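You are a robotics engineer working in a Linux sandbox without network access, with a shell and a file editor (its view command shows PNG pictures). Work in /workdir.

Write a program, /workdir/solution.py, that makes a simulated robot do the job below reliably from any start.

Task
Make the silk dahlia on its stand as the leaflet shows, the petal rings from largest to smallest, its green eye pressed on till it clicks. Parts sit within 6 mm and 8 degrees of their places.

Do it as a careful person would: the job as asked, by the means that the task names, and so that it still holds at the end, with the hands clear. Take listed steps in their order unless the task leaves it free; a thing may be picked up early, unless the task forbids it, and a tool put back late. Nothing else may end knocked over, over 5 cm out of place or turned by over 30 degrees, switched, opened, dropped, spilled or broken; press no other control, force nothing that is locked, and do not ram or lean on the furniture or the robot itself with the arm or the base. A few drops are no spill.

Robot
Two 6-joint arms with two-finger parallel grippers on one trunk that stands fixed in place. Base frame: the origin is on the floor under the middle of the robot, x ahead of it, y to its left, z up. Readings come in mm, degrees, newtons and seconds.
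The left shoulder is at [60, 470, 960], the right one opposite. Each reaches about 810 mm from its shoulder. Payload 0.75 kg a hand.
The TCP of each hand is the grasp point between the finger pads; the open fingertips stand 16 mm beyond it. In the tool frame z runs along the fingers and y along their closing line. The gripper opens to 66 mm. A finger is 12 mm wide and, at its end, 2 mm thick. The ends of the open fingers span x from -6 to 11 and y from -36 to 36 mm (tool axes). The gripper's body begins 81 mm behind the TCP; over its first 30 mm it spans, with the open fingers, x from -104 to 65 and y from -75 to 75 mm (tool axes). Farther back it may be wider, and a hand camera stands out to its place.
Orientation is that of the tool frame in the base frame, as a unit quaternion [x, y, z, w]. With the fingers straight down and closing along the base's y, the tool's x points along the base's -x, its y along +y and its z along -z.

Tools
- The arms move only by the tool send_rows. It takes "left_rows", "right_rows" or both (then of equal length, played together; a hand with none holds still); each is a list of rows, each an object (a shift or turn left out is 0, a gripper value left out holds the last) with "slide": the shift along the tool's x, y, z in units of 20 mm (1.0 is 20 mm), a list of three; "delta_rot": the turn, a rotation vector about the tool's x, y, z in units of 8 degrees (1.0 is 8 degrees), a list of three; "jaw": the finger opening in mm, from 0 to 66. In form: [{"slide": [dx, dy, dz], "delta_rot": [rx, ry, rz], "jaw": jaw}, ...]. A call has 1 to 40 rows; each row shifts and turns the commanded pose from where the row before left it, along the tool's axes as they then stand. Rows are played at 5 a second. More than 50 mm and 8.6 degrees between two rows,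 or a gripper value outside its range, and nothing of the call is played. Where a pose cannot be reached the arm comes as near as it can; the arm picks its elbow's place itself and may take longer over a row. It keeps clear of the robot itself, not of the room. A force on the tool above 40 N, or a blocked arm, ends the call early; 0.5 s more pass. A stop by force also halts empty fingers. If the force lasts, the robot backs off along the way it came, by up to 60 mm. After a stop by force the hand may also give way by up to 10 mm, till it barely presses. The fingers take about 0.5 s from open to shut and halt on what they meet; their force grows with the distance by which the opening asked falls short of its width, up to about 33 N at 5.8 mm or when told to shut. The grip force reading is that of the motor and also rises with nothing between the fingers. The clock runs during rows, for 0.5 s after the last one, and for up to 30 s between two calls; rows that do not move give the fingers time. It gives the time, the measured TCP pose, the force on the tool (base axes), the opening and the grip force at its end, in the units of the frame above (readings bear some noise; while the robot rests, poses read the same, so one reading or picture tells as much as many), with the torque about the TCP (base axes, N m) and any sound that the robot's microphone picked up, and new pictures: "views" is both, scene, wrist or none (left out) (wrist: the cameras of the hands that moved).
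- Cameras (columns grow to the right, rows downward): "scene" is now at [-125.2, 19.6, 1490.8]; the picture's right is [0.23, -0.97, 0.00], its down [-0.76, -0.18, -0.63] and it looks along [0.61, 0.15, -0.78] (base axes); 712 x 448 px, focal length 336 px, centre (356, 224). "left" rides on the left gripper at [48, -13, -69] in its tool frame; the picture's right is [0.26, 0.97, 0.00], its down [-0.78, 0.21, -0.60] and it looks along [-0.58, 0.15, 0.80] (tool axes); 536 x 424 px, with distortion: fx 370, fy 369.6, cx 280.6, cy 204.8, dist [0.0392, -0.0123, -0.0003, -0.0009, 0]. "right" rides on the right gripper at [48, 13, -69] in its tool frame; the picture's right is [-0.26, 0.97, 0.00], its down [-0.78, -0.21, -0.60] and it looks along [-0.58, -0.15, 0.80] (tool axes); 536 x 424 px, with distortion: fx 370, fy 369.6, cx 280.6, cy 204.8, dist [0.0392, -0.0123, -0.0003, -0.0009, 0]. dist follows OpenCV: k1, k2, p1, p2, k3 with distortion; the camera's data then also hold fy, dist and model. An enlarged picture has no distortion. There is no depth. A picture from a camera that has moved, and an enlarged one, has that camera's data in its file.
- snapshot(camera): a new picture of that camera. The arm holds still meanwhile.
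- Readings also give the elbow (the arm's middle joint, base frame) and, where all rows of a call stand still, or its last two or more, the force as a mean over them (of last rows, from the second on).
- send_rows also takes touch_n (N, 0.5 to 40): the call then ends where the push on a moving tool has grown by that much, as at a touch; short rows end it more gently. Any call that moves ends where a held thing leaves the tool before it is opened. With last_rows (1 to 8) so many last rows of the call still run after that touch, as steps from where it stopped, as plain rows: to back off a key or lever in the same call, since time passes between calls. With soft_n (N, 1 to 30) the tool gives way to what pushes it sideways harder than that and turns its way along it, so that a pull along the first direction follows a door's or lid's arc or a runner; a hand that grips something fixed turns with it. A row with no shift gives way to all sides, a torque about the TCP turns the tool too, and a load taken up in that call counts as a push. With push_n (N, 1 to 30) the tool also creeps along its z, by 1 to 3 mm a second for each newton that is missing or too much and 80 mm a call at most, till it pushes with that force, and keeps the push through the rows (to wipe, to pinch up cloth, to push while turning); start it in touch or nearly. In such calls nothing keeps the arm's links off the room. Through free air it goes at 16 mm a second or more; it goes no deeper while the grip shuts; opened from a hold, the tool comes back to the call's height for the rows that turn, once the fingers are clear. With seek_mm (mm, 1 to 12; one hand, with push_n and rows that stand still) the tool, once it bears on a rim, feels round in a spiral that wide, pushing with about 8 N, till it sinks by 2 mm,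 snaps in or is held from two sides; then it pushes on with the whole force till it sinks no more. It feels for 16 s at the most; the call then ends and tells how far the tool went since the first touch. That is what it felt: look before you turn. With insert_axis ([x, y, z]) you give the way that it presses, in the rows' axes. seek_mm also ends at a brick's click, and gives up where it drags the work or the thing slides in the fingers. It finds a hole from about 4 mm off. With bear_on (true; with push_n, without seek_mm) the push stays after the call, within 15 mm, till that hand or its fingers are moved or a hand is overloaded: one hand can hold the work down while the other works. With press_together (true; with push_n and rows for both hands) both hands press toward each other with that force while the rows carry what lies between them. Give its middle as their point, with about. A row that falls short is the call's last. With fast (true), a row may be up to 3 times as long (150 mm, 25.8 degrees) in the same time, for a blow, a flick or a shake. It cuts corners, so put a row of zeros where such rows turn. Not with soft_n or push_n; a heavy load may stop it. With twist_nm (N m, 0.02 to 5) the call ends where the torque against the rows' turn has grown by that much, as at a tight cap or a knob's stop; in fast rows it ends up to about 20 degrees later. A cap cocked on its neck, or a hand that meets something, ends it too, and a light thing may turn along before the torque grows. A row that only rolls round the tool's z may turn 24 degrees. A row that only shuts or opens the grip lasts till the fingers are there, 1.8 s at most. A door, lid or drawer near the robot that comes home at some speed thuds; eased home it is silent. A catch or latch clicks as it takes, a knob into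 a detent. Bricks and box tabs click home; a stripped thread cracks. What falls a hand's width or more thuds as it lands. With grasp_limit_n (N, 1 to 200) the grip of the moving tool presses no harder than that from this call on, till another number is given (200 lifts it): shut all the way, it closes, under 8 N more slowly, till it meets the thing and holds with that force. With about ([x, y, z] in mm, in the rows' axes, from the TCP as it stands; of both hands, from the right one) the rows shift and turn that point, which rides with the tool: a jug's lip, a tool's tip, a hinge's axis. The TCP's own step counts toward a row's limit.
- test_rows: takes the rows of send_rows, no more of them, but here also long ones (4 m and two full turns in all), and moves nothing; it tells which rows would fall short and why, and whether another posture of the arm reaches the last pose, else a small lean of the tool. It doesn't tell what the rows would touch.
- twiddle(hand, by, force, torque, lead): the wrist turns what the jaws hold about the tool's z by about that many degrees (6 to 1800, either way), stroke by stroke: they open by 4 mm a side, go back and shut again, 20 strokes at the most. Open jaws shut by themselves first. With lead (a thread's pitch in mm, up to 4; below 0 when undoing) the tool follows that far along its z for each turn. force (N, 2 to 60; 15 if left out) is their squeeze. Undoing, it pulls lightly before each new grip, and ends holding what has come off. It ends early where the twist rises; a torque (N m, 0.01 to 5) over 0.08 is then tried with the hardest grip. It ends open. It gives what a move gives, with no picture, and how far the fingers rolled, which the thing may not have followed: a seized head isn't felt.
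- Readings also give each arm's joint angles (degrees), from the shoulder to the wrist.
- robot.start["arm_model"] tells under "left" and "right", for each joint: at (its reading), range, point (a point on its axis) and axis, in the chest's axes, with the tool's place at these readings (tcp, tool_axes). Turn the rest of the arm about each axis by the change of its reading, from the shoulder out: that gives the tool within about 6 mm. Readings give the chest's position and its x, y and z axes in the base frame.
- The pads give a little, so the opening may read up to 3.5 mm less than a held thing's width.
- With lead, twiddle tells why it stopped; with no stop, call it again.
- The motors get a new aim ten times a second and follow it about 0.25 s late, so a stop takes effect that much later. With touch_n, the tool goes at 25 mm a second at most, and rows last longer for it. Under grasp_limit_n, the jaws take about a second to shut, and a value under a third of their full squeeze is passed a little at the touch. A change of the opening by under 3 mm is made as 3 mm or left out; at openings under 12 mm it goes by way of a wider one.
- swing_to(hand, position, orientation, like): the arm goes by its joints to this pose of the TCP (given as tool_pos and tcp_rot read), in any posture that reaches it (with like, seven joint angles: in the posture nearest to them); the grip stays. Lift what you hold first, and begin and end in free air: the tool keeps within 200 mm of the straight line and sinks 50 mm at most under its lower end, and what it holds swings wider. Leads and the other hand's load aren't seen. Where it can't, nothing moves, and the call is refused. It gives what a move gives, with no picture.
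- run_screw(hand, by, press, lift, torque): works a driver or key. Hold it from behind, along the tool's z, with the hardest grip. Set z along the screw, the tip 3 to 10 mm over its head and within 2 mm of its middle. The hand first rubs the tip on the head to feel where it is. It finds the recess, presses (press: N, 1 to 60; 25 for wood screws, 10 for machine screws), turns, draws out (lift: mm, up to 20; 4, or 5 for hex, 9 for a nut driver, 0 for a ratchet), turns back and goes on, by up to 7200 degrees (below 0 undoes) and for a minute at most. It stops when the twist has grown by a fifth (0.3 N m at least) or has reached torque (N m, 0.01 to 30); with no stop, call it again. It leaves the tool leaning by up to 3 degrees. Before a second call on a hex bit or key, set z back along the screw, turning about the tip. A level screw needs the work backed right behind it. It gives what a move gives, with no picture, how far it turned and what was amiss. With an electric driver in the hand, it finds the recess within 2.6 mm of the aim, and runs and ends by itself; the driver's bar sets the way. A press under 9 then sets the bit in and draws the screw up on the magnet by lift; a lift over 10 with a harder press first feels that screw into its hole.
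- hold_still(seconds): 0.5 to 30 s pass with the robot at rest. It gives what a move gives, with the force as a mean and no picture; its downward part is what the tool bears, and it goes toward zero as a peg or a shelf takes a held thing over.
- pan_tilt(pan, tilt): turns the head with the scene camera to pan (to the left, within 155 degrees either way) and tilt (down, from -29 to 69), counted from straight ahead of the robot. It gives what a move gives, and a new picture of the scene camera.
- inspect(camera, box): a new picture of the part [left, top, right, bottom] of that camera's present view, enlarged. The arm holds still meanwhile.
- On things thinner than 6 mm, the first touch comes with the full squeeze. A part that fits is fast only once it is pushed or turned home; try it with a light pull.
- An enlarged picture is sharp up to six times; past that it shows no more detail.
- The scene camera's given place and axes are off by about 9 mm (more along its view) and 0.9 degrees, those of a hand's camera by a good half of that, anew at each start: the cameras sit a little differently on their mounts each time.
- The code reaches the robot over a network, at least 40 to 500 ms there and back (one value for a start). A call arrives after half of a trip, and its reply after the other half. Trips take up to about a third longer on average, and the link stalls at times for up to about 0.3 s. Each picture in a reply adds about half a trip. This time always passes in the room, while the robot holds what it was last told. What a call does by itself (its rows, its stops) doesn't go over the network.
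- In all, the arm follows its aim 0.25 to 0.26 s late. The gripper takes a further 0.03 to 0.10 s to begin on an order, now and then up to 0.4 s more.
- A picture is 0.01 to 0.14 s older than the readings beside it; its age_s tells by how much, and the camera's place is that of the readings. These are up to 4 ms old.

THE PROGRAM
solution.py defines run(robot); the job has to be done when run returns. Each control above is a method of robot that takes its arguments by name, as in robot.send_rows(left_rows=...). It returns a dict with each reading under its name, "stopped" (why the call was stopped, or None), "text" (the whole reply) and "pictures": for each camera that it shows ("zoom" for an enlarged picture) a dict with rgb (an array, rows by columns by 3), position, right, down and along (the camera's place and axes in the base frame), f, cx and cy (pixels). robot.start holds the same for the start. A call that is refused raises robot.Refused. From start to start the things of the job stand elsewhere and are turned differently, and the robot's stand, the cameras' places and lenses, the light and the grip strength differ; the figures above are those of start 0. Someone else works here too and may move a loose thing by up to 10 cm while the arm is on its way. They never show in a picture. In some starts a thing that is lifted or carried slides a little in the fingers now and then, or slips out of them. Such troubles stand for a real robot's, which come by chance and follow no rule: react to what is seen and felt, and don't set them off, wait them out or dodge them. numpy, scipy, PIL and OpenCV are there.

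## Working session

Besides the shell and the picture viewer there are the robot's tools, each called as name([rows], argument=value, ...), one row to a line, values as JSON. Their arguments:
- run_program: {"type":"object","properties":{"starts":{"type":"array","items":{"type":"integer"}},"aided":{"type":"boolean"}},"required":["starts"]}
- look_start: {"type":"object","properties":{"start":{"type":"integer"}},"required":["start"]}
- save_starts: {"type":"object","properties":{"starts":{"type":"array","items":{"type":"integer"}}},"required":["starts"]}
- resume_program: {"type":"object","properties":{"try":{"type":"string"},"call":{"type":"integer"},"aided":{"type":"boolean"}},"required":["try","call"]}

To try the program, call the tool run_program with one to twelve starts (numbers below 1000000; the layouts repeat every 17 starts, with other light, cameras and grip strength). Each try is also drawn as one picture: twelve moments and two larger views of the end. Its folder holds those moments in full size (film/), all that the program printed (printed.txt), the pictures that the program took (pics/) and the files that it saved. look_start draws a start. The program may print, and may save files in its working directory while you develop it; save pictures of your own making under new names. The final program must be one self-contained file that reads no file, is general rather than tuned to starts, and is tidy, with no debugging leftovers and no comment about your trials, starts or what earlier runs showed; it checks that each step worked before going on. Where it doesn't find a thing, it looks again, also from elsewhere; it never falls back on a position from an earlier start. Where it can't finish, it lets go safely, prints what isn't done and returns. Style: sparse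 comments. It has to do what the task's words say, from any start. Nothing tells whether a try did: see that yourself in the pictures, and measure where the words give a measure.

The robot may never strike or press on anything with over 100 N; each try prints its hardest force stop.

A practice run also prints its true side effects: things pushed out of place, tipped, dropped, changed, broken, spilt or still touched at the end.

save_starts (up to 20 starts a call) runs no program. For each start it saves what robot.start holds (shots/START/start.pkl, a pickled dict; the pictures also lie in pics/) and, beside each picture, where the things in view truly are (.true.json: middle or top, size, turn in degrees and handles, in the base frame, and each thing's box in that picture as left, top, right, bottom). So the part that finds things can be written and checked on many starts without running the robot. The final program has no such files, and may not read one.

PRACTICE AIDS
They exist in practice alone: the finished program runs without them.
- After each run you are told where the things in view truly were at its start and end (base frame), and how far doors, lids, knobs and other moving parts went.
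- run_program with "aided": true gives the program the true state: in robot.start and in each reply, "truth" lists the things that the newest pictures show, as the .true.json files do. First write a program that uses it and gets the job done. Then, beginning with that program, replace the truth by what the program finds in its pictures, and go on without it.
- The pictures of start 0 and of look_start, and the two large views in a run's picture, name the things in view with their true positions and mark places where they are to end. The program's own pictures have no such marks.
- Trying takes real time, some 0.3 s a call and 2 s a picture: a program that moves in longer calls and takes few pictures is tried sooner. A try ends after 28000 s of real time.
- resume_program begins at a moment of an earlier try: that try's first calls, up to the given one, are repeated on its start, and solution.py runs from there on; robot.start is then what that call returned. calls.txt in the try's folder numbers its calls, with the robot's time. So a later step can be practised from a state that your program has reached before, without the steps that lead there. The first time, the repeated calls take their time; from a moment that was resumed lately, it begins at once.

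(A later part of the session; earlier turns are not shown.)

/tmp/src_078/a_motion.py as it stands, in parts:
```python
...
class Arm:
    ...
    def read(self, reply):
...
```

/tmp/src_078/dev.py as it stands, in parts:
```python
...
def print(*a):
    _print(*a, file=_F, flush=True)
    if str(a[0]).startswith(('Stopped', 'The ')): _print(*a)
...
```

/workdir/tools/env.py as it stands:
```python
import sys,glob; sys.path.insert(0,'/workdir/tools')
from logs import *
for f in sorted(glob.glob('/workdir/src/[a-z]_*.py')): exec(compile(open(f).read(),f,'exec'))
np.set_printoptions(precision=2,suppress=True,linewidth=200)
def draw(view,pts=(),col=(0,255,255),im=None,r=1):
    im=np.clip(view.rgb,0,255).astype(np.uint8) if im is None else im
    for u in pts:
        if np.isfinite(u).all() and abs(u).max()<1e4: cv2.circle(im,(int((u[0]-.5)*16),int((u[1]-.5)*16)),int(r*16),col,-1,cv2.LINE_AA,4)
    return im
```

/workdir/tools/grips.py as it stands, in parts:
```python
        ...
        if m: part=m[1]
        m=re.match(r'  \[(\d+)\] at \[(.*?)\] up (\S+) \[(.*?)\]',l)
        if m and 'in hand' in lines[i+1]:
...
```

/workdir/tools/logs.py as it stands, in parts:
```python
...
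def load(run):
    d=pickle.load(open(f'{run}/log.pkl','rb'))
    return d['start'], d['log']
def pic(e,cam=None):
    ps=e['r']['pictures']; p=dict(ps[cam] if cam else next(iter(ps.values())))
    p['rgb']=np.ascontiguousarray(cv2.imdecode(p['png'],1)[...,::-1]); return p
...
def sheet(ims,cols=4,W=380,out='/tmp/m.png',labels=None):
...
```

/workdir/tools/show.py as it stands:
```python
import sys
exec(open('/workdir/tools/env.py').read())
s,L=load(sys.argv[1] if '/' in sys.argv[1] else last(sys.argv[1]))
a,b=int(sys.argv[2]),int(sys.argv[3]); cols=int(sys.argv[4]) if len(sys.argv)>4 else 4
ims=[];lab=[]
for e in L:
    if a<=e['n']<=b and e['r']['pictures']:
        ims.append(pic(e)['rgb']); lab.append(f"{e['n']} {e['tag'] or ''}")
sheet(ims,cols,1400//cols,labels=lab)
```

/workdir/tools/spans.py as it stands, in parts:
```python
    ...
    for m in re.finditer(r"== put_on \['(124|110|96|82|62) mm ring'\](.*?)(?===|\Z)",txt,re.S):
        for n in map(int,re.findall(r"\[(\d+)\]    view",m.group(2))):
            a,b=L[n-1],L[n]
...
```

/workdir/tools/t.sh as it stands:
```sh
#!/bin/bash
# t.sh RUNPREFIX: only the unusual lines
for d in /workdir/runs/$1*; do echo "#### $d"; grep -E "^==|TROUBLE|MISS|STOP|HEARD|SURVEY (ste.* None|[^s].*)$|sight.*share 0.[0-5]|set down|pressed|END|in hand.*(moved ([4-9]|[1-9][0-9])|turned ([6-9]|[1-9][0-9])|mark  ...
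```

run_program(starts=[203,204,205,206,207,208,209,210], aided=true)

```text
start 203: the program ran to its end; ended at 1327 s after 794 calls; force stops 0; side effects: none; picture: runs/079_start203/film.png
truly, at the start (base frame, mm): flower stand middle [483.0, -13.0, 760.0], turned -55.0 degrees; dahlia stem middle [552.0, -308.0, 837.0], turned -90.0 degrees; dahlia leaf collar middle [513.0, -190.0, 757.0], turned -90.0 degrees; dahlia leaf collar middle [596.0, -194.0, 757.0], turned -74.0 degrees; dahlia calyx middle [445.0, -150.0, 754.0], turned -90.0 degrees; petal ring middle [517.0, 416.0, 754.0], turned -6.0 degrees; petal ring middle [339.0, 277.0, 758.0], turned 142.0 degrees; petal ring middle [350.0, 424.0, 760.0], turned -20.0 degrees; petal ring middle [531.0, 216.0, 761.0], turned -93.0 degrees; petal ring middle [324.0, -200.0, 762.0], turned -97.0 degrees; petal ring middle [372.0, -347.0, 760.0], turned 133.0 degrees; stamen crown middle [585.0, -360.0, 750.0], turned 158.0 degrees; flower eye middle [447.0, -336.0, 755.0], turned -54.0 degrees; dahlia trimmings board middle [465.0, -230.0, 757.0], turned -90.0 degrees; dahlia parts board middle [472.0, 336.0, 747.0], turned -96.0 degrees
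truly, at the end (base frame, mm): flower stand middle [483.0, -13.0, 760.0], turned -55.0 degrees; dahlia leaf collar middle [483.0, -12.0, 811.0], turned -8.0 degrees; dahlia leaf collar middle [483.0, -11.0, 829.0], turned -4.0 degrees; dahlia calyx middle [483.0, -11.0, 844.0], turned -168.0 degrees; petal ring middle [483.0, -11.0, 856.0], turned -148.0 degrees; petal ring middle [483.0, -11.0, 869.0], turned -40.0 degrees; petal ring middle [483.0, -11.0, 881.0], turned 132.0 degrees; petal ring middle [483.0, -10.0, 891.0], turned -6.0 degrees; petal ring middle [483.0, -10.0, 900.0], turned 116.0 degrees; petal ring middle [483.0, -10.0, 907.0], turned -48.0 degrees; stamen crown middle [483.0, -10.0, 911.0], turned -86.0 degrees; flower eye middle [483.0, -10.0, 921.0], turned 107.0 degrees; dahlia parts board middle [472.0, 336.0, 747.0], turned -96.0 degrees

start 204: the program ran to its end; ended at 1311 s after 826 calls; force stops 0; side effects: none; picture: runs/079_start204/film.png
truly, at the start (base frame, mm): flower stand middle [484.0, -75.0, 760.0], turned 155.0 degrees; dahlia stem middle [652.0, -358.0, 837.0], turned -90.0 degrees; dahlia leaf collar middle [613.0, -240.0, 757.0], turned -90.0 degrees; dahlia leaf collar middle [710.0, -249.0, 757.0], turned 178.0 degrees; dahlia calyx middle [520.0, -244.0, 754.0], turned -176.0 degrees; petal ring middle [636.0, 403.0, 751.0], turned 94.0 degrees; petal ring middle [502.0, 157.0, 757.0], turned 125.0 degrees; petal ring middle [457.0, 392.0, 760.0], turned 159.0 degrees; petal ring middle [661.0, 165.0, 761.0], turned 29.0 degrees; petal ring middle [436.0, -332.0, 762.0], turned -141.0 degrees; petal ring middle [714.0, -317.0, 760.0], turned 15.0 degrees; stamen crown middle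 [552.0, -406.0, 752.0], turned 108.0 degrees; flower eye middle [502.0, -316.0, 755.0], turned -178.0 degrees; dahlia trimmings board middle [565.0, -280.0, 757.0], turned -90.0 degrees; dahlia parts board middle [567.0, 278.0, 747.0], turned -93.0 degrees
truly, at the end (base frame, mm): flower stand middle [484.0, -75.0, 760.0], turned 155.0 degrees; dahlia leaf collar middle [484.0, -76.0, 829.0], turned -37.0 degrees; dahlia leaf collar middle [484.0, -76.0, 811.0], turned 142.0 degrees; petal ring middle [484.0, -77.0, 856.0], turned -31.0 degrees; petal ring middle [484.0, -78.0, 869.0], turned 154.0 degrees; petal ring middle [484.0, -77.0, 881.0], turned -44.0 degrees; petal ring middle [484.0, -78.0, 891.0], turned -84.0 degrees; petal ring middle [483.0, -79.0, 900.0], turned -10.0 degrees; petal ring middle [484.0, -79.0, 907.0], turned -45.0 degrees; stamen crown middle [484.0, -79.0, 911.0], turned -24.0 degrees; flower eye middle [483.0, -79.0, 921.0], turned 16.0 degrees

start 205: the program ran to its end; ended at 1407 s after 802 calls; force stops 0; side effects: none; picture: runs/079_start205/film.png
truly, at the start (base frame, mm): flower stand middle [397.0, -22.0, 760.0], turned 150.0 degrees; dahlia stem middle [570.0, -413.0, 837.0], turned -90.0 degrees; dahlia leaf collar middle [532.0, -295.0, 757.0], turned -90.0 degrees; dahlia leaf collar middle [599.0, -295.0, 757.0], turned -90.0 degrees; dahlia calyx middle [464.0, -254.0, 754.0], turned -90.0 degrees; petal ring middle [564.0, 324.0, 754.0], turned -108.0 degrees; petal ring middle [366.0, 146.0, 758.0], turned -164.0 degrees; petal ring middle [299.0, 351.0, 757.0], turned -160.0 degrees; petal ring middle [561.0, 175.0, 761.0], turned -135.0 degrees; petal ring middle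 [349.0, -265.0, 762.0], turned 27.0 degrees; petal ring middle [418.0, -447.0, 760.0], turned 105.0 degrees; stamen crown middle [523.0, -434.0, 755.0], turned 156.0 degrees; flower eye middle [593.0, -478.0, 747.0], turned -56.0 degrees; dahlia trimmings board middle [483.0, -334.0, 757.0], turned -90.0 degrees; dahlia parts board middle [452.0, 232.0, 747.0], turned -93.0 degrees; dahlia leaflet middle [753.0, -85.0, 873.0], turned -89.0 degrees
truly, at the end (base frame, mm): flower stand middle [397.0, -22.0, 760.0], turned 150.0 degrees; dahlia leaf collar middle [395.0, -22.0, 829.0], turned 56.0 degrees; dahlia leaf collar middle [396.0, -22.0, 811.0], turned 56.0 degrees; petal ring middle [395.0, -22.0, 856.0], turned 1.0 degrees; petal ring middle [395.0, -22.0, 869.0], turned 11.0 degrees; petal ring middle [395.0, -23.0, 881.0], turned -97.0 degrees; petal ring middle [394.0, -22.0, 891.0], turned -159.0 degrees; petal ring middle [394.0, -23.0, 900.0], turned -53.0 degrees; petal ring middle [394.0, -22.0, 907.0], turned -91.0 degrees; stamen crown middle [393.0, -22.0, 911.0], turned -153.0 degrees; flower eye middle [393.0, -23.0, 922.0], turned -97.0 degrees; dahlia trimmings board middle [481.0, -335.0, 757.0], turned -90.0 degrees

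start 206: the program ran to its end; ended at 1251 s after 793 calls; force stops 0; side effects: none; picture: runs/079_start206/film.png
truly, at the start (base frame, mm): flower stand middle [486.0, 19.0, 760.0], turned 12.0 degrees; dahlia stem middle [557.0, -357.0, 837.0], turned -85.0 degrees; dahlia leaf collar middle [531.0, -148.0, 751.0], turned -73.0 degrees; dahlia leaf collar middle [600.0, -186.0, 757.0], turned -76.0 degrees; dahlia calyx middle [531.0, -261.0, 754.0], turned -49.0 degrees; petal ring middle [546.0, 415.0, 754.0], turned 118.0 degrees; petal ring middle [350.0, 174.0, 756.0], turned -91.0 degrees; petal ring middle [315.0, 353.0, 758.0], turned -79.0 degrees; petal ring middle [541.0, 198.0, 761.0], turned -84.0 degrees; petal ring middle [321.0, -212.0, 762.0], turned -65.0 degrees; petal ring middle [379.0, -329.0, 760.0], turned -65.0 degrees; stamen crown middle [391.0, -391.0, 755.0], turned 117.0 degrees; flower eye middle [536.0, -320.0, 755.0], turned 82.0 degrees; dahlia trimmings board middle [464.0, -287.0, 757.0], turned -85.0 degrees; dahlia parts board middle [471.0, 299.0, 747.0], turned -91.0 degrees
truly, at the end (base frame, mm): flower stand middle [485.0, 19.0, 760.0], turned 12.0 degrees; dahlia leaf collar middle [485.0, 20.0, 829.0], turned -18.0 degrees; dahlia leaf collar middle [484.0, 20.0, 811.0], turned -14.0 degrees; petal ring middle [484.0, 21.0, 856.0], turned 120.0 degrees; petal ring middle [483.0, 21.0, 869.0], turned -89.0 degrees; petal ring middle [484.0, 21.0, 881.0], turned 17.0 degrees; petal ring middle [484.0, 21.0, 891.0], turned -70.0 degrees; petal ring middle [483.0, 22.0, 900.0], turned 105.0 degrees; petal ring middle [483.0, 22.0, 907.0], turned 114.0 degrees; stamen crown middle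 [483.0, 22.0, 911.0], turned -43.0 degrees; flower eye middle [483.0, 22.0, 921.0], turned -169.0 degrees; dahlia parts board middle [471.0, 298.0, 747.0], turned -91.0 degrees; dahlia trimmings board middle [464.0, -287.0, 757.0], turned -85.0 degrees

start 207: the program ran to its end; ended at 1260 s after 739 calls; force stops 0; side effects: none; picture: runs/079_start207/film.png
truly, at the start (base frame, mm): flower stand middle [493.0, 19.0, 760.0], turned -158.0 degrees; dahlia stem middle [552.0, -358.0, 837.0], turned -90.0 degrees; dahlia leaf collar middle [331.0, -362.0, 757.0], turned -92.0 degrees; dahlia leaf collar middle [609.0, -172.0, 757.0], turned 76.0 degrees; dahlia calyx middle [495.0, -223.0, 754.0], turned -100.0 degrees; petal ring middle [528.0, 413.0, 753.0], turned 37.0 degrees; petal ring middle [399.0, 179.0, 758.0], turned 96.0 degrees; petal ring middle [328.0, 416.0, 759.0], turned 157.0 degrees; petal ring middle [550.0, 214.0, 761.0], turned -90.0 degrees; petal ring middle [317.0, -190.0, 762.0], turned -174.0 degrees; petal ring middle [626.0, -331.0, 754.0], turned -90.0 degrees; stamen crown middle [555.0, -305.0, 755.0], turned 24.0 degrees; flower eye middle [477.0, -354.0, 755.0], turned -81.0 degrees; dahlia trimmings board middle [465.0, -280.0, 757.0], turned -90.0 degrees; dahlia parts board middle [465.0, 290.0, 747.0], turned -90.0 degrees; dahlia leaflet middle [772.0, 11.0, 873.0], turned -87.0 degrees
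truly, at the end (base frame, mm): flower stand middle [493.0, 19.0, 760.0], turned -158.0 degrees; dahlia leaf collar middle [494.0, 18.0, 811.0], turned 96.0 degrees; dahlia leaf collar middle [494.0, 18.0, 829.0], turned 92.0 degrees; petal ring middle [495.0, 18.0, 856.0], turned -126.0 degrees; petal ring middle [495.0, 18.0, 869.0], turned -172.0 degrees; petal ring middle [495.0, 17.0, 881.0], turned 9.0 degrees; petal ring middle [496.0, 17.0, 891.0], turned -8.0 degrees; petal ring middle [496.0, 17.0, 900.0], turned -4.0 degrees; petal ring middle [496.0, 17.0, 907.0], turned -84.0 degrees; stamen crown middle [496.0, 17.0, 911.0], turned 160.0 degrees; flower eye middle [496.0, 17.0, 921.0], turned 80.0 degrees; dahlia trimmings board middle [465.0, -280.0, 757.0], turned -90.0 degrees; dahlia parts board middle [464.0, 290.0, 747.0], turned -90.0 degrees

start 208: the program ran to its end; ended at 1358 s after 851 calls; force stops 0; side effects: none; picture: runs/079_start208/film.png
truly, at the start (base frame, mm): flower stand middle [424.0, 56.0, 760.0], turned -79.0 degrees; dahlia stem middle [552.0, -358.0, 837.0], turned -90.0 degrees; dahlia leaf collar middle [331.0, -198.0, 757.0], turned -51.0 degrees; dahlia leaf collar middle [629.0, -363.0, 750.0], turned 121.0 degrees; dahlia calyx middle [499.0, -215.0, 754.0], turned -71.0 degrees; petal ring middle [497.0, 380.0, 754.0], turned -93.0 degrees; petal ring middle [308.0, 212.0, 758.0], turned 86.0 degrees; petal ring middle [322.0, 419.0, 760.0], turned -175.0 degrees; petal ring middle [446.0, 226.0, 761.0], turned 35.0 degrees; petal ring middle [592.0, -167.0, 762.0], turned -107.0 degrees; petal ring middle [377.0, -298.0, 760.0], turned -77.0 degrees; stamen crown middle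 [534.0, -398.0, 755.0], turned -158.0 degrees; flower eye middle [480.0, -369.0, 755.0], turned 17.0 degrees; dahlia trimmings board middle [465.0, -280.0, 757.0], turned -90.0 degrees; dahlia parts board middle [446.0, 306.0, 747.0], turned -93.0 degrees
truly, at the end (base frame, mm): flower stand middle [424.0, 56.0, 760.0], turned -79.0 degrees; dahlia leaf collar middle [425.0, 56.0, 811.0], turned 130.0 degrees; dahlia leaf collar middle [425.0, 57.0, 829.0], turned 128.0 degrees; petal ring middle [426.0, 57.0, 856.0], turned -161.0 degrees; petal ring middle [426.0, 57.0, 869.0], turned -45.0 degrees; petal ring middle [426.0, 57.0, 881.0], turned -115.0 degrees; petal ring middle [427.0, 56.0, 891.0], turned 83.0 degrees; petal ring middle [427.0, 57.0, 900.0], turned 40.0 degrees; petal ring middle [427.0, 57.0, 907.0], turned 143.0 degrees; stamen crown middle [428.0, 57.0, 911.0], turned 178.0 degrees; flower eye middle [427.0, 57.0, 921.0], turned 137.0 degrees; dahlia parts board middle [446.0, 306.0, 747.0], turned -93.0 degrees; dahlia trimmings board middle [465.0, -280.0, 757.0], turned -90.0 degrees

start 209: the program ran to its end; ended at 1203 s after 723 calls; force stops 0; side effects: none; picture: runs/079_start209/film.png
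truly, at the start (base frame, mm): flower stand middle [405.0, -38.0, 760.0], turned -141.0 degrees; dahlia stem middle [558.0, -400.0, 837.0], turned -89.0 degrees; dahlia leaf collar middle [516.0, -283.0, 757.0], turned -89.0 degrees; dahlia leaf collar middle [583.0, -281.0, 757.0], turned -89.0 degrees; dahlia calyx middle [447.0, -244.0, 754.0], turned -89.0 degrees; petal ring middle [580.0, 367.0, 754.0], turned 178.0 degrees; petal ring middle [378.0, 138.0, 758.0], turned 118.0 degrees; petal ring middle [408.0, 365.0, 760.0], turned 174.0 degrees; petal ring middle [559.0, 180.0, 761.0], turned -61.0 degrees; petal ring middle [305.0, -257.0, 756.0], turned 18.0 degrees; petal ring middle [366.0, -424.0, 760.0], turned -12.0 degrees; stamen crown middle [465.0, -462.0, 747.0], turned -39.0 degrees; flower eye middle [514.0, -370.0, 755.0], turned 52.0 degrees; dahlia trimmings board middle [469.0, -324.0, 757.0], turned -89.0 degrees; dahlia parts board middle [448.0, 256.0, 747.0], turned -88.0 degrees
truly, at the end (base frame, mm): flower stand middle [405.0, -38.0, 760.0], turned -141.0 degrees; dahlia leaf collar middle [405.0, -39.0, 811.0], turned 47.0 degrees; dahlia leaf collar middle [406.0, -39.0, 829.0], turned 46.0 degrees; petal ring middle [405.0, -40.0, 856.0], turned -134.0 degrees; petal ring middle [406.0, -41.0, 869.0], turned -129.0 degrees; petal ring middle [406.0, -41.0, 881.0], turned 3.0 degrees; petal ring middle [406.0, -40.0, 891.0], turned 23.0 degrees; petal ring middle [406.0, -41.0, 900.0], turned -61.0 degrees; petal ring middle [406.0, -41.0, 907.0], turned 143.0 degrees; stamen crown middle [406.0, -42.0, 911.0], turned 107.0 degrees; flower eye middle [406.0, -41.0, 921.0], turned 103.0 degrees; dahlia trimmings board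 middle [468.0, -324.0, 757.0], turned -89.0 degrees; dahlia parts board middle [448.0, 256.0, 747.0], turned -88.0 degrees

start 210: the program ran to its end; ended at 1255 s after 742 calls; force stops 0; side effects: none; picture: runs/079_start210/film.png
truly, at the start (base frame, mm): flower stand middle [440.0, -38.0, 760.0], turned -58.0 degrees; dahlia stem middle [552.0, -358.0, 837.0], turned -90.0 degrees; dahlia leaf collar middle [513.0, -240.0, 757.0], turned -90.0 degrees; dahlia leaf collar middle [594.0, -199.0, 757.0], turned -117.0 degrees; dahlia calyx middle [445.0, -200.0, 754.0], turned -90.0 degrees; petal ring middle [625.0, 350.0, 748.0], turned 108.0 degrees; petal ring middle [327.0, 261.0, 758.0], turned 83.0 degrees; petal ring middle [447.0, 400.0, 760.0], turned 42.0 degrees; petal ring middle [447.0, 241.0, 761.0], turned 71.0 degrees; petal ring middle [312.0, -147.0, 755.0], turned 174.0 degrees; petal ring middle [627.0, -316.0, 754.0], turned -18.0 degrees; stamen crown middle [591.0, -390.0, 755.0], turned 95.0 degrees; flower eye middle [452.0, -376.0, 755.0], turned 25.0 degrees; dahlia trimmings board middle [465.0, -280.0, 757.0], turned -90.0 degrees; dahlia parts board middle [450.0, 330.0, 747.0], turned -94.0 degrees
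truly, at the end (base frame, mm): flower stand middle [440.0, -38.0, 760.0], turned -58.0 degrees; dahlia leaf collar middle [440.0, -36.0, 811.0], turned -80.0 degrees; dahlia leaf collar middle [440.0, -36.0, 829.0], turned -78.0 degrees; petal ring middle [440.0, -36.0, 856.0], turned 25.0 degrees; petal ring middle [440.0, -35.0, 869.0], turned -101.0 degrees; petal ring middle [440.0, -35.0, 881.0], turned -170.0 degrees; petal ring middle [440.0, -34.0, 891.0], turned -165.0 degrees; petal ring middle [440.0, -34.0, 900.0], turned 173.0 degrees; petal ring middle [440.0, -35.0, 907.0], turned 115.0 degrees; stamen crown middle [440.0, -34.0, 911.0], turned 119.0 degrees; flower eye middle [440.0, -34.0, 921.0], turned 139.0 degrees; dahlia parts board middle [450.0, 330.0, 747.0], turned -94.0 degrees
```

```bash
cd /workdir && tools/t.sh 079 120 | grep -v -E "pressed|END|sight stand" | awk '/^==/{h=$0;next}{if(h && !/^####/){print h};h="";print}' | cut -c1-125
```

```text
#### /workdir/runs/079_start203
== set_stem []
  [176] MISS
#### /workdir/runs/079_start204
== put_on ['82 mm ring']
  [527] TROUBLE the 82 mm ring has to be taken anew
  [529] set down 82 mm ring [450.5   50.5  744.59] tilt 1
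#### /workdir/runs/079_start205
== put_on ['eye']
  [700] in hand [-2.99 -2.11 23.29] moved 1.0 turned 11.6 lean -144.8 side -10.2 seen -144.8 -9.7 mark 0.77 14.2
  [700] TROUBLE the eye has to be taken anew
  [705] set down eye [ 425.5  -174.5   749.65] tilt 106
#### /workdir/runs/079_start206
== set_stem []
  [173] MISS
#### /workdir/runs/079_start207
== put_on ['62 mm ring']
  [558] in hand [-6.71  0.57 25.14] moved 4.3 turned 0.0 lean 39.4 side -1.5 seen 39.9 -1.2 mark 0.98 58.3
#### /workdir/runs/079_start208
== set_stem []
  [176] MISS
== put_on ['62 mm ring']
  [614] HEARD thud
  [614] STOP stopped in row 27 (right hand): the held thing left the tool; the commanded pose is now the measured one
  [614] TROUBLE stopped in row 27 (right hand): the held thing left the tool; the commanded pose is now the measured one
#### /workdir/runs/079_start209
#### /workdir/runs/079_start210
```

run_program(starts=[211,212,213,214,215,216,217,218], aided=true)

```text
start 211: the program ran to its end; ended at 1691 s after 980 calls; force stops 0; side effects: none; picture: runs/080_start211/film.png
truly, at the start (base frame, mm): flower stand middle [414.0, 54.0, 760.0], turned -13.0 degrees; dahlia stem middle [602.0, -308.0, 837.0], turned -90.0 degrees; dahlia leaf collar middle [569.0, -196.0, 757.0], turned 77.0 degrees; dahlia leaf collar middle [630.0, -190.0, 757.0], turned -90.0 degrees; dahlia calyx middle [495.0, -150.0, 754.0], turned -90.0 degrees; petal ring middle [661.0, 471.0, 754.0], turned -36.0 degrees; petal ring middle [476.0, 274.0, 758.0], turned 125.0 degrees; petal ring middle [484.0, 468.0, 760.0], turned -73.0 degrees; petal ring middle [360.0, 418.0, 754.0], turned -19.0 degrees; petal ring middle [385.0, -97.0, 755.0], turned 111.0 degrees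; petal ring middle [411.0, -363.0, 753.0], turned 60.0 degrees; stamen crown middle [459.0, -254.0, 755.0], turned -123.0 degrees; flower eye middle [641.0, -313.0, 755.0], turned 131.0 degrees; dahlia trimmings board middle [515.0, -230.0, 757.0], turned -90.0 degrees
truly, at the end (base frame, mm): flower stand middle [414.0, 54.0, 760.0], turned -13.0 degrees; dahlia leaf collar middle [415.0, 55.0, 829.0], turned -29.0 degrees; dahlia leaf collar middle [415.0, 55.0, 811.0], turned -27.0 degrees; petal ring middle [415.0, 55.0, 856.0], turned 50.0 degrees; petal ring middle [416.0, 56.0, 869.0], turned -56.0 degrees; petal ring middle [415.0, 56.0, 881.0], turned -33.0 degrees; petal ring middle [416.0, 56.0, 891.0], turned -163.0 degrees; petal ring middle [416.0, 56.0, 900.0], turned 23.0 degrees; petal ring middle [416.0, 56.0, 907.0], turned -147.0 degrees; stamen crown middle [416.0, 56.0, 911.0], turned 10.0 degrees; flower eye middle [416.0, 56.0, 921.0], turned -109.0 degrees; dahlia parts board middle [531.0, 381.0, 747.0], turned -90.0 degrees

start 212: the program ran to its end; ended at 1374 s after 761 calls; force stops 0; side effects: none; picture: runs/080_start212/film.png
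truly, at the start (base frame, mm): flower stand middle [469.0, -54.0, 760.0], turned -163.0 degrees; dahlia stem middle [552.0, -358.0, 837.0], turned -90.0 degrees; dahlia leaf collar middle [513.0, -240.0, 757.0], turned -90.0 degrees; dahlia leaf collar middle [613.0, -176.0, 757.0], turned 93.0 degrees; dahlia calyx middle [441.0, -162.0, 754.0], turned 95.0 degrees; petal ring middle [590.0, 420.0, 754.0], turned -49.0 degrees; petal ring middle [424.0, 172.0, 756.0], turned 95.0 degrees; petal ring middle [330.0, 310.0, 760.0], turned 22.0 degrees; petal ring middle [594.0, 184.0, 761.0], turned 129.0 degrees; petal ring middle [355.0, -181.0, 762.0], turned 101.0 degrees; petal ring middle [459.0, -412.0, 754.0], turned 140.0 degrees; stamen crown middle [621.0, -350.0, 752.0], turned 120.0 degrees; flower eye middle [369.0, -290.0, 755.0], turned 102.0 degrees; dahlia trimmings board middle [465.0, -280.0, 757.0], turned -90.0 degrees; dahlia parts board middle [474.0, 300.0, 747.0], turned -89.0 degrees
truly, at the end (base frame, mm): flower stand middle [469.0, -54.0, 760.0], turned -163.0 degrees; dahlia leaf collar middle [471.0, -54.0, 811.0], turned 66.0 degrees; dahlia leaf collar middle [471.0, -54.0, 829.0], turned 58.0 degrees; petal ring middle [472.0, -54.0, 856.0], turned 178.0 degrees; petal ring middle [472.0, -54.0, 869.0], turned 123.0 degrees; petal ring middle [473.0, -54.0, 881.0], turned 177.0 degrees; petal ring middle [473.0, -54.0, 891.0], turned 176.0 degrees; petal ring middle [473.0, -54.0, 900.0], turned 72.0 degrees; petal ring middle [473.0, -54.0, 907.0], turned 20.0 degrees; stamen crown middle [473.0, -54.0, 911.0], turned 110.0 degrees; flower eye middle [473.0, -54.0, 921.0], turned 17.0 degrees; dahlia parts board middle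 [474.0, 300.0, 747.0], turned -89.0 degrees; dahlia trimmings board middle [465.0, -280.0, 757.0], turned -90.0 degrees

start 213: the program ran to its end; ended at 1251 s after 827 calls; force stops 0; side effects: none; picture: runs/080_start213/film.png
truly, at the start (base frame, mm): flower stand middle [457.0, -10.0, 760.0], turned 129.0 degrees; dahlia stem middle [558.0, -320.0, 837.0], turned -91.0 degrees; dahlia leaf collar middle [521.0, -202.0, 757.0], turned -91.0 degrees; dahlia leaf collar middle [588.0, -203.0, 757.0], turned -91.0 degrees; dahlia calyx middle [453.0, -161.0, 754.0], turned -91.0 degrees; petal ring middle [547.0, 394.0, 754.0], turned -87.0 degrees; petal ring middle [397.0, 243.0, 758.0], turned -65.0 degrees; petal ring middle [366.0, 434.0, 760.0], turned -52.0 degrees; petal ring middle [580.0, 260.0, 761.0], turned 171.0 degrees; petal ring middle [336.0, -147.0, 762.0], turned 101.0 degrees; petal ring middle [608.0, -350.0, 760.0], turned -51.0 degrees; stamen crown middle [394.0, -346.0, 755.0], turned -153.0 degrees; flower eye middle [361.0, -231.0, 755.0], turned 22.0 degrees; dahlia trimmings board middle [472.0, -241.0, 757.0], turned -91.0 degrees; dahlia parts board middle [468.0, 335.0, 747.0], turned -87.0 degrees
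truly, at the end (base frame, mm): flower stand middle [457.0, -10.0, 760.0], turned 129.0 degrees; dahlia leaf collar middle [458.0, -10.0, 811.0], turned 25.0 degrees; dahlia leaf collar middle [458.0, -10.0, 829.0], turned 24.0 degrees; petal ring middle [458.0, -9.0, 856.0], turned 150.0 degrees; petal ring middle [459.0, -9.0, 869.0], turned 142.0 degrees; petal ring middle [459.0, -9.0, 881.0], turned 70.0 degrees; petal ring middle [460.0, -9.0, 891.0], turned 106.0 degrees; petal ring middle [460.0, -9.0, 900.0], turned 157.0 degrees; petal ring middle [460.0, -9.0, 907.0], turned -33.0 degrees; stamen crown middle [460.0, -9.0, 911.0], turned -17.0 degrees; flower eye middle [460.0, -9.0, 921.0], turned 146.0 degrees; dahlia parts board middle [468.0, 335.0, 747.0], turned -87.0 degrees

start 214: the program ran to its end; ended at 1272 s after 827 calls; force stops 0; side effects: none; picture: runs/080_start214/film.png
truly, at the start (base frame, mm): flower stand middle [467.0, 85.0, 760.0], turned 151.0 degrees; dahlia stem middle [555.0, -283.0, 837.0], turned -96.0 degrees; dahlia leaf collar middle [529.0, -161.0, 757.0], turned -96.0 degrees; dahlia leaf collar middle [595.0, -168.0, 757.0], turned -96.0 degrees; dahlia calyx middle [323.0, -116.0, 750.0], turned 93.0 degrees; petal ring middle [558.0, 495.0, 754.0], turned -89.0 degrees; petal ring middle [348.0, 314.0, 758.0], turned 106.0 degrees; petal ring middle [340.0, 507.0, 760.0], turned -24.0 degrees; petal ring middle [481.0, 334.0, 761.0], turned 122.0 degrees; petal ring middle [333.0, -201.0, 762.0], turned 72.0 degrees; petal ring middle [393.0, -319.0, 754.0], turned -158.0 degrees; stamen crown middle [459.0, -306.0, 755.0], turned 175.0 degrees; flower eye middle [589.0, -255.0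, 755.0], turned 40.0 degrees; dahlia trimmings board middle [477.0, -196.0, 757.0], turned -96.0 degrees
truly, at the end (base frame, mm): flower stand middle [467.0, 85.0, 760.0], turned 151.0 degrees; dahlia leaf collar middle [466.0, 84.0, 829.0], turned -49.0 degrees; dahlia leaf collar middle [466.0, 84.0, 811.0], turned -53.0 degrees; dahlia calyx middle [465.0, 83.0, 844.0], turned -28.0 degrees; petal ring middle [465.0, 83.0, 856.0], turned 37.0 degrees; petal ring middle [465.0, 82.0, 869.0], turned -170.0 degrees; petal ring middle [465.0, 83.0, 881.0], turned 27.0 degrees; petal ring middle [465.0, 82.0, 891.0], turned -163.0 degrees; petal ring middle [464.0, 82.0, 900.0], turned -114.0 degrees; petal ring middle [464.0, 82.0, 907.0], turned 8.0 degrees; stamen crown middle [464.0, 82.0, 911.0], turned -32.0 degrees; flower eye middle [464.0, 82.0, 921.0], turned -71.0 degrees; dahlia parts board middle [434.0, 401.0, 747.0], turned -87.0 degrees

start 215: the program ran to its end; ended at 1161 s after 754 calls; force stops 0; side effects: none; picture: runs/080_start215/film.png
truly, at the start (base frame, mm): flower stand middle [474.0, 111.0, 760.0], turned 25.0 degrees; dahlia stem middle [555.0, -268.0, 837.0], turned -87.0 degrees; dahlia leaf collar middle [510.0, -153.0, 757.0], turned -87.0 degrees; dahlia leaf collar middle [592.0, -116.0, 757.0], turned -81.0 degrees; dahlia calyx middle [449.0, -154.0, 754.0], turned -98.0 degrees; petal ring middle [602.0, 438.0, 754.0], turned 14.0 degrees; petal ring middle [392.0, 307.0, 758.0], turned 163.0 degrees; petal ring middle [443.0, 448.0, 760.0], turned 51.0 degrees; petal ring middle [538.0, 287.0, 761.0], turned 74.0 degrees; petal ring middle [316.0, -93.0, 762.0], turned 150.0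 degrees; petal ring middle [364.0, -217.0, 760.0], turned 142.0 degrees; stamen crown middle [507.0, -266.0, 755.0], turned -44.0 degrees; flower eye middle [592.0, -307.0, 755.0], turned -112.0 degrees; dahlia trimmings board middle [464.0, -195.0, 757.0], turned -87.0 degrees; dahlia parts board middle [464.0, 335.0, 747.0], turned -96.0 degrees
truly, at the end (base frame, mm): flower stand middle [474.0, 111.0, 760.0], turned 25.0 degrees; dahlia leaf collar middle [473.0, 113.0, 829.0], turned -29.0 degrees; dahlia leaf collar middle [473.0, 112.0, 811.0], turned -29.0 degrees; petal ring middle [472.0, 113.0, 856.0], turned 177.0 degrees; petal ring middle [472.0, 112.0, 869.0], turned -118.0 degrees; petal ring middle [471.0, 113.0, 881.0], turned 112.0 degrees; petal ring middle [471.0, 113.0, 891.0], turned 64.0 degrees; petal ring middle [472.0, 113.0, 900.0], turned 50.0 degrees; petal ring middle [472.0, 113.0, 907.0], turned -50.0 degrees; stamen crown middle [471.0, 113.0, 911.0], turned 66.0 degrees; flower eye middle [471.0, 113.0, 921.0], turned -134.0 degrees; dahlia parts board middle [464.0, 335.0, 747.0], turned -96.0 degrees

start 216: the program ran to its end; ended at 1378 s after 800 calls; force stops 0; side effects: none; picture: runs/080_start216/film.png
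truly, at the start (base frame, mm): flower stand middle [487.0, 68.0, 760.0], turned -36.0 degrees; dahlia stem middle [552.0, -358.0, 837.0], turned -90.0 degrees; dahlia leaf collar middle [488.0, -148.0, 751.0], turned 107.0 degrees; dahlia leaf collar middle [578.0, -180.0, 757.0], turned 85.0 degrees; dahlia calyx middle [711.0, -326.0, 746.0], turned 99.0 degrees; petal ring middle [584.0, 381.0, 754.0], turned -26.0 degrees; petal ring middle [334.0, 172.0, 758.0], turned -12.0 degrees; petal ring middle [384.0, 416.0, 759.0], turned -46.0 degrees; petal ring middle [550.0, 214.0, 761.0], turned -90.0 degrees; petal ring middle [393.0, -197.0, 762.0], turned 75.0 degrees; petal ring middle [387.0, -375.0, 760.0], turned -161.0 degrees; stamen crown middle [558.0, -399.0, 755.0], turned 32.0 degrees; flower eye middle [502.0, -339.0, 755.0], turned -42.0 degrees; dahlia trimmings board middle [465.0, -280.0, 757.0], turned -90.0 degrees; dahlia parts board middle [465.0, 290.0, 747.0], turned -90.0 degrees
truly, at the end (base frame, mm): flower stand middle [451.0, -2.0, 760.0], turned -42.0 degrees; dahlia leaf collar middle [451.0, -2.0, 811.0], turned 44.0 degrees; dahlia leaf collar middle [451.0, -3.0, 829.0], turned 44.0 degrees; petal ring middle [451.0, -4.0, 856.0], turned 2.0 degrees; petal ring middle [451.0, -4.0, 869.0], turned 128.0 degrees; petal ring middle [451.0, -4.0, 881.0], turned -158.0 degrees; petal ring middle [451.0, -5.0, 891.0], turned -150.0 degrees; petal ring middle [452.0, -5.0, 900.0], turned -105.0 degrees; petal ring middle [452.0, -5.0, 907.0], turned -26.0 degrees; stamen crown middle [452.0, -5.0, 911.0], turned 38.0 degrees; flower eye middle [451.0, -5.0, 921.0], turned 20.0 degrees; dahlia parts board middle [465.0, 290.0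, 747.0], turned -90.0 degrees; dahlia trimmings board middle [465.0, -280.0, 757.0], turned -90.0 degrees

start 217: the program ran to its end; ended at 1123 s after 784 calls; force stops 0; side effects: none; picture: runs/080_start217/film.png
truly, at the start (base frame, mm): flower stand middle [378.0, 20.0, 760.0], turned -20.0 degrees; dahlia stem middle [502.0, -308.0, 837.0], turned -90.0 degrees; dahlia leaf collar middle [463.0, -190.0, 757.0], turned -90.0 degrees; dahlia leaf collar middle [579.0, -160.0, 751.0], turned 91.0 degrees; dahlia calyx middle [255.0, -353.0, 749.0], turned -8.0 degrees; petal ring middle [530.0, 422.0, 754.0], turned 68.0 degrees; petal ring middle [381.0, 241.0, 758.0], turned -79.0 degrees; petal ring middle [364.0, 373.0, 760.0], turned 115.0 degrees; petal ring middle [516.0, 252.0, 761.0], turned -79.0 degrees; petal ring middle [295.0, -112.0, 762.0], turned 135.0 degrees; petal ring middle [296.0, -227.0, 760.0], turned 45.0 degrees; stamen crown middle [536.0, -264.0, 755.0], turned 96.0 degrees; flower eye middle [310.0, -297.0, 755.0], turned 57.0 degrees; dahlia parts board middle [419.0, 311.0, 747.0], turned -79.0 degrees; dahlia trimmings board middle [415.0, -230.0, 757.0], turned -90.0 degrees; dahlia leaflet middle [739.0, 70.0, 873.0], turned -85.0 degrees
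truly, at the end (base frame, mm): flower stand middle [378.0, 20.0, 760.0], turned -20.0 degrees; dahlia leaf collar middle [377.0, 20.0, 811.0], turned 81.0 degrees; dahlia leaf collar middle [376.0, 20.0, 829.0], turned 117.0 degrees; petal ring middle [376.0, 20.0, 856.0], turned 4.0 degrees; petal ring middle [375.0, 20.0, 869.0], turned 172.0 degrees; petal ring middle [375.0, 19.0, 881.0], turned -14.0 degrees; petal ring middle [375.0, 19.0, 891.0], turned -127.0 degrees; petal ring middle [375.0, 19.0, 900.0], turned 111.0 degrees; petal ring middle [374.0, 19.0, 907.0], turned -55.0 degrees; stamen crown middle [374.0, 19.0, 911.0], turned -62.0 degrees; flower eye middle [374.0, 19.0, 921.0], turned -173.0 degrees; dahlia parts board middle [418.0, 312.0, 747.0], turned -79.0 degrees

start 218: the program ran to its end; ended at 1633 s after 820 calls; force stops 0; side effects: none; picture: runs/080_start218/film.png
truly, at the start (base frame, mm): flower stand middle [392.0, 73.0, 760.0], turned 16.0 degrees; dahlia stem middle [552.0, -258.0, 837.0], turned -90.0 degrees; dahlia leaf collar middle [327.0, -309.0, 749.0], turned -4.0 degrees; dahlia leaf collar middle [593.0, -151.0, 757.0], turned 114.0 degrees; dahlia calyx middle [497.0, -93.0, 754.0], turned -120.0 degrees; petal ring middle [599.0, 510.0, 754.0], turned -91.0 degrees; petal ring middle [384.0, 259.0, 754.0], turned -108.0 degrees; petal ring middle [335.0, 464.0, 760.0], turned -133.0 degrees; petal ring middle [581.0, 309.0, 761.0], turned 169.0 degrees; petal ring middle [303.0, -124.0, 756.0], turned 54.0 degrees; petal ring middle [360.0, -225.0, 760.0], turned -90.0 degrees; stamen crown middle [459.0, -305.0, 752.0], turned -174.0 degrees; flower eye middle [600.0, -277.0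, 755.0], turned 94.0 degrees; dahlia trimmings board middle [465.0, -180.0, 757.0], turned -90.0 degrees; dahlia parts board middle [474.0, 396.0, 747.0], turned -86.0 degrees
truly, at the end (base frame, mm): flower stand middle [392.0, 73.0, 760.0], turned 16.0 degrees; dahlia leaf collar middle [393.0, 72.0, 829.0], turned -174.0 degrees; dahlia leaf collar middle [392.0, 72.0, 811.0], turned -166.0 degrees; petal ring middle [393.0, 71.0, 856.0], turned 31.0 degrees; petal ring middle [393.0, 71.0, 869.0], turned -162.0 degrees; petal ring middle [393.0, 71.0, 881.0], turned -116.0 degrees; petal ring middle [394.0, 71.0, 891.0], turned -63.0 degrees; petal ring middle [394.0, 71.0, 900.0], turned -119.0 degrees; petal ring middle [393.0, 71.0, 907.0], turned 91.0 degrees; stamen crown middle [394.0, 71.0, 911.0], turned 27.0 degrees; flower eye middle [394.0, 70.0, 921.0], turned 43.0 degrees; dahlia parts board middle [474.0, 396.0, 747.0], turned -86.0 degrees
```

```bash
cd /workdir && tools/t.sh 080 120 | grep -v -E "pressed|END|sight stand" | awk '/^==/{h=$0;next}{if(h && !/^####/){print h};h="";print}' | cut -c1-125; awk '/== put_on..first/,/== put_on..124/' runs/080_start217/notes.txt | grep -v SURVEY | cut -c1-140; ls *.png /tmp/*leaflet* 2>/dev/null
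```

```text
#### /workdir/runs/080_start211
== put_on ['second leaf collar']
  [250] TROUBLE the second leaf collar has moved
== put_on ['eye']
  [765] TROUBLE the eye is not in the fingers
  [835] TROUBLE the eye is not in the fingers
  [874] TROUBLE a place is out of the right hand's reach
  [879] set down eye [ 525.5  -449.5   748.28] tilt 10
#### /workdir/runs/080_start212
#### /workdir/runs/080_start213
== put_on ['48 mm ring']
  [643] TROUBLE the 48 mm ring is not where it was seen
#### /workdir/runs/080_start214
== set_stem []
  [156] MISS
== put_on ['eye']
  [740] TROUBLE a place is out of the right hand's reach
  [745] set down eye [ 525.5  -449.5   748.31] tilt 10
#### /workdir/runs/080_start215
== put_on ['96 mm ring']
  [466] MISS [-0.47 -2.56 -1.13] [ 5.4 -3.1  9. ]
#### /workdir/runs/080_start216
== align []
  [97] TROUBLE the stand's hole is not where it was expected
#### /workdir/runs/080_start217
== set_stem []
  [179] MISS
== put_on ['eye']
  [743] MISS [ 3.38  2.01 -1.7 ] [2.1 5.9 9.4]
#### /workdir/runs/080_start218
== survey []
  [13] SURVEY eye None None
== calibrate ['right']
  [87] TROUBLE the 62 mm ring did not serve to calibrate the right arm
  [104] SURVEY eye None None
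== align []
  [171] SURVEY eye None None
```

```bash
cd /workdir && sed -n '/first leaf/,/124 mm/p' runs/080_start217/notes.txt | grep -v SURVEY | cut -c1-140 | head -50; python3 - <<'E'
import sys; sys.path.insert(0,'/workdir/tools')
from logs import *
start,log=load('runs/080_start217')
last=None
for e in log:
    t=e['r'].get('truth')
    if t:
        c=[(round(x['middle'][0]),round(x['middle'][1]),round(x['middle'][2]),round(x.get('turn',x.get('turned',0)))) for x in (t if isinstance(t,list) else t.values()) if isinstance(x,dict) and 'collar' in x.get('name','')]
        if c!=last and 230<e['n']<420: print(e['n'],c)
        last=c
E
```

```text
== put_on ['first leaf collar']
  [221]    view [0.29 2.36 1.04] tilt 5 1 mark 0.95
  [224]    view [-1.36  2.12  0.81] tilt 0 57 mark 0.83
  [237] at [-0.26 -0.73  0.16] up -0.3 [-1. -2.  2.] tilt 0 lean 38
  [239] in hand [ 5.56  0.21 10.37] moved 0.8 turned 0.2 lean 37.9 side 0.0 seen 38.0 0.2 mark 0.85 12.4
  [239]    covered 7.4 reached 10.7
  [241] in hand [ 5.56  0.21 10.37] moved 0.0 turned 0.0 lean 37.9 side 0.0 seen 38.2 -0.1 mark 0.81 12.2
  [243] in hand [ 5.45  0.21 10.36] moved 0.1 turned 0.0 lean 37.9 side 0.0 seen 37.9 -0.2 mark 0.71 12.2
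  [249] in hand [ 5.45  0.2  10.38] moved 0.0 turned 0.0 lean 37.9 side 0.0 seen 38.0 -0.2 mark 0.76 12.2
  [261] down [ -0.22   0.51 -46.04] [-1.9 -0.5  1.7] share 0.90
  [265] top first leaf collar dz 0.6 miss 0.3 share 0.75
== put_on ['second leaf collar']
  [267] leaves -99.0
  [272]    view [13.53  1.61 -7.66] tilt 49 52 mark 0.89
  [275]    view [13.16  1.56 -8.14] tilt 49 101 mark 0.76
  [287] at [-0.74 -0.29  1.28] up -1.2 [ 7.6  4.3 -2. ] tilt 49 lean 65
  [289] in hand [ 8.43  0.24 11.84] moved 1.6 turned 0.2 lean 66.0 side 0.0 seen 65.9 0.4 mark 0.70 12.2
  [289]    covered 6.0 reached 12.2
  [291] in hand [ 8.44  0.25 11.83] moved 0.0 turned 0.0 lean 66.0 side 0.0 seen 65.9 0.4 mark 0.72 12.2
  [291] askew 1.7576535485511455
  [293] in hand [ 8.4   0.25 11.91] moved 0.1 turned 0.0 lean 66.0 side 0.0 seen 65.9 0.4 mark 1.00 12.2
  [299] in hand [ 8.4   0.25 11.9 ] moved 0.0 turned 0.0 lean 66.0 side 0.0 seen 65.9 0.4 mark 0.98 12.2
  [311] down [  0.54  -0.45 -46.79] [0.7 0.4 2.1] share 0.75
  [315] top second leaf collar dz -0.4 miss 0.2 share 0.75
== put_on ['calyx']
  [321]    view [ 3.71 -0.69 -3.98] tilt 15 14 mark 0.90
  [324]    view [ 3.71 -1.41 -4.16] tilt 14 40 mark 0.82
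  [333] at [-0.48  0.43  0.09] up -0.4 [-2.4 -1.1  2.5] tilt 14 lean 41
  [335] in hand [ 3.79  0.18 10.63] moved 1.1 turned 0.6 lean 41.5 side 0.0 seen 41.7 -0.6 mark 0.84 13.0
  [335]    covered 7.2 reached 9.4
  [337] in hand [ 3.81  0.18 10.58] moved 0.1 turned 0.0 lean 41.5 side 0.0 seen 41.7 -0.6 mark 0.64 13.0
  [339] in hand [ 3.55  0.17 10.72] moved 0.3 turned 0.0 lean 41.5 side 0.0 seen 41.0 -0.8 mark 0.71 13.0
  [345] in hand [ 3.55  0.18 10.71] moved 0.0 turned 0.0 lean 41.5 side 0.0 seen 41.1 -0.6 mark 0.74 13.0
  [357] down [ -0.31  -0.12 -45.8 ] [-0.1 -1.2  1.2] share 0.85
  [361] top calyx dz 2.9 miss 0.4 share 0.85
== put_on ['124 mm ring']Traceback (most recent call last):
  File "<stdin>", line 8, in <module>
KeyError: 'middle'
```

```bash
cd /workdir && python3 - <<'E'
import sys; sys.path.insert(0,'/workdir/tools')
from logs import *
start,log=load('runs/080_start217')
t=start['truth']; print(type(t), (t if isinstance(t,list) else list(t.items()))[2])
E
python3 tools/show.py runs/080_start217 264 320 8
```

```text
<class 'list'> {'name': 'dahlia leaf collar', 'centre': [463.0, -190.0, 757.0], 'size': [124.0, 34.0, 18.0], 'yaw': -90.0, 'tilt': 0, 'foot_top_z': [748.0, 766.0]}
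```

```bash
cd /workdir && cat > tools/yaws.py <<'E'
import sys; sys.path.insert(0,'/workdir/tools')
from logs import *
start,log=load(sys.argv[1])
last=None
for e in log:
    t=e['r'].get('truth')
    if t:
        c=sorted((round(x['centre'][2]/6)*6,round(x['yaw']/2)*2) for x in t if 'collar' in x['name'])
        if c!=last and int(sys.argv[2])<e['n']<int(sys.argv[3]): print(e['n'],c,end='; ')
        last=c
E
python3 tools/yaws.py runs/080_start217 236 900
```

```text
240 [(750, 92), (786, -90)]; 242 [(750, 92), (972, 80)]; 244 [(750, 92), (954, 80)]; 245 [(750, 92), (948, 80)]; 246 [(750, 92), (942, 80)]; 247 [(750, 92), (936, 80)]; 251 [(750, 92), (930, 80)]; 254 [(750, 92), (918, 80)]; 256 [(750, 92), (912, 80)]; 257 [(750, 92), (906, 80)]; 258 [(750, 92), (900, 80)]; 259 [(750, 92), (894, 80)]; 260 [(750, 92), (888, 80)]; 262 [(750, 92), (810, 80)]; 290 [(774, 92), (810, 80)]; 292 [(810, 80), (972, 116)]; 294 [(810, 80), (954, 116)]; 295 [(810, 80), (948, 116)]; 296 [(810, 80), (942, 116)]; 297 [(810, 80), (936, 116)]; 303 [(810, 80), (930, 116)]; 304 [(810, 80), (924, 116)]; 305 [(810, 80), (918, 116)]; 306 [(810, 80), (912, 116)]; 307 [(810, 80), (906, 116)]; 308 [(810, 80), (900, 116)]; 309 [(810, 80), (894, 116)]; 310 [(810, 80), (888, 116)]; 312 [(810, 80), (828, 116)]; 
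```

View /tmp/m.png

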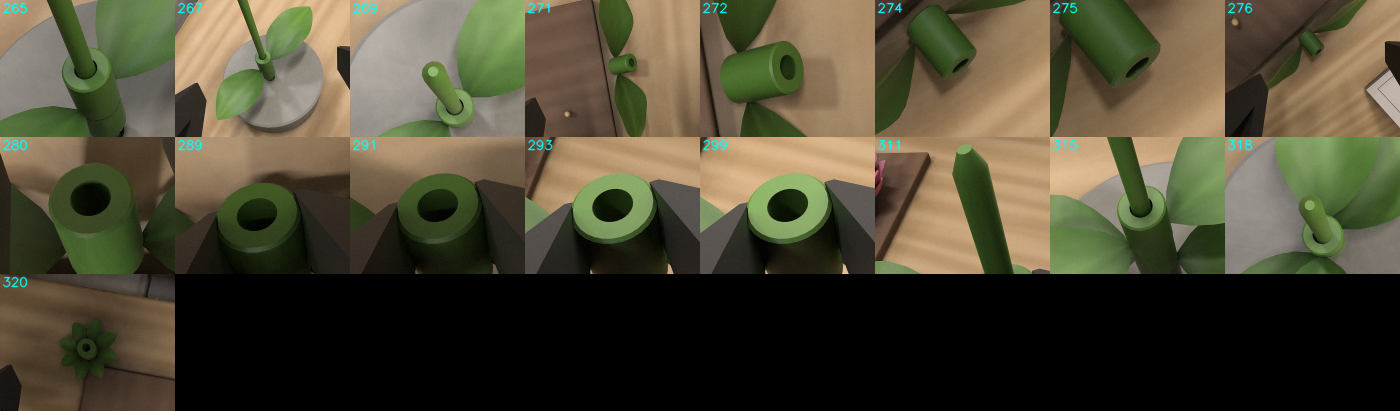

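```bash
cd /workdir && for s in 212 218 214; do echo "== $s"; grep -E "leaves|askew" runs/080_start$s/notes.txt; python3 tools/yaws.py runs/080_start$s 200 900 | tr ';' '\n' | awk '{k=$0; sub(/^ *[0-9]+ /,"",k); gsub(/\([0-9]+,/,"(",k); if(k!=l)print; l=k}' | tr '\n' ';'; echo; done
```

```text
== 212
  [240] leaves -117.0
  [264] askew 2.380628057673413
209 [(756, 92), (780, -90)]; 211 [(756, 92), (1008, 76)]; 212 [(756, 92), (972, 64)]; 265 [(810, 64), (1008, -24)]; 266 [(810, 64), (972, 56)]; 750 [(810, 66), (828, 58)]; ;
== 218
  [300] leaves -165.00000000000003
  [322] askew 2.2040782159814243
264 [(750, -4), (756, 116)]; 268 [(750, -4), (1008, -100)]; 269 [(750, -4), (972, -166)]; 323 [(810, -166), (972, -176)]; 341 [(810, -168), (906, -176)]; 436 [(810, -166), (828, -176)]; 437 [(810, -166), (828, -174)]; 439 [(810, -164), (828, -174)]; 440 [(810, -166), (828, -174)]; 492 [(810, -164), (828, -172)]; 542 [(810, -166), (828, -174)]; 545 [(810, -164), (828, -174)]; 584 [(810, -164), (828, -172)]; 590 [(810, -166), (828, -174)]; 799 [(810, -164), (828, -174)]; 802 [(810, -166), (828, -174)]; 807 [(816, -164), (828, -174)]; 808 [(810, -166), (828, -174)]; ;
== 214
  [253] leaves -50.0
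  [275] askew 1.157287417809865
228 [(756, -96), (780, -96)]; 230 [(756, -96), (978, -48)]; 272 [(756, -92), (810, -48)]; 276 [(810, -48), (972, -46)]; 338 [(810, -50), (828, -46)]; 339 [(810, -52), (828, -48)]; ;
```

```bash
cd /workdir && python3 - <<'E'
import sys,re; sys.path.insert(0,'/workdir/tools')
from logs import *
ims=[];lab=[]
for run in sorted(glob.glob('runs/080*'))+sorted(glob.glob('runs/079*')):
    txt=open(run+'/notes.txt').read()
    seg=txt[txt.index("== put_on ['second leaf"):txt.index("== put_on ['calyx")]
    at=[m for m in re.finditer(r'\[(\d+)\] at ',seg)][-1]
    n=int(re.findall(r'\[(\d+)\]    view',seg[:at.start()])[-1])+1
    start,log=load(run)
    ims.append(pic(log[n-1])['rgb']); lab.append(run[-3:])
sheet(ims,8,175,labels=lab)
E
```

```text
(no output)
```

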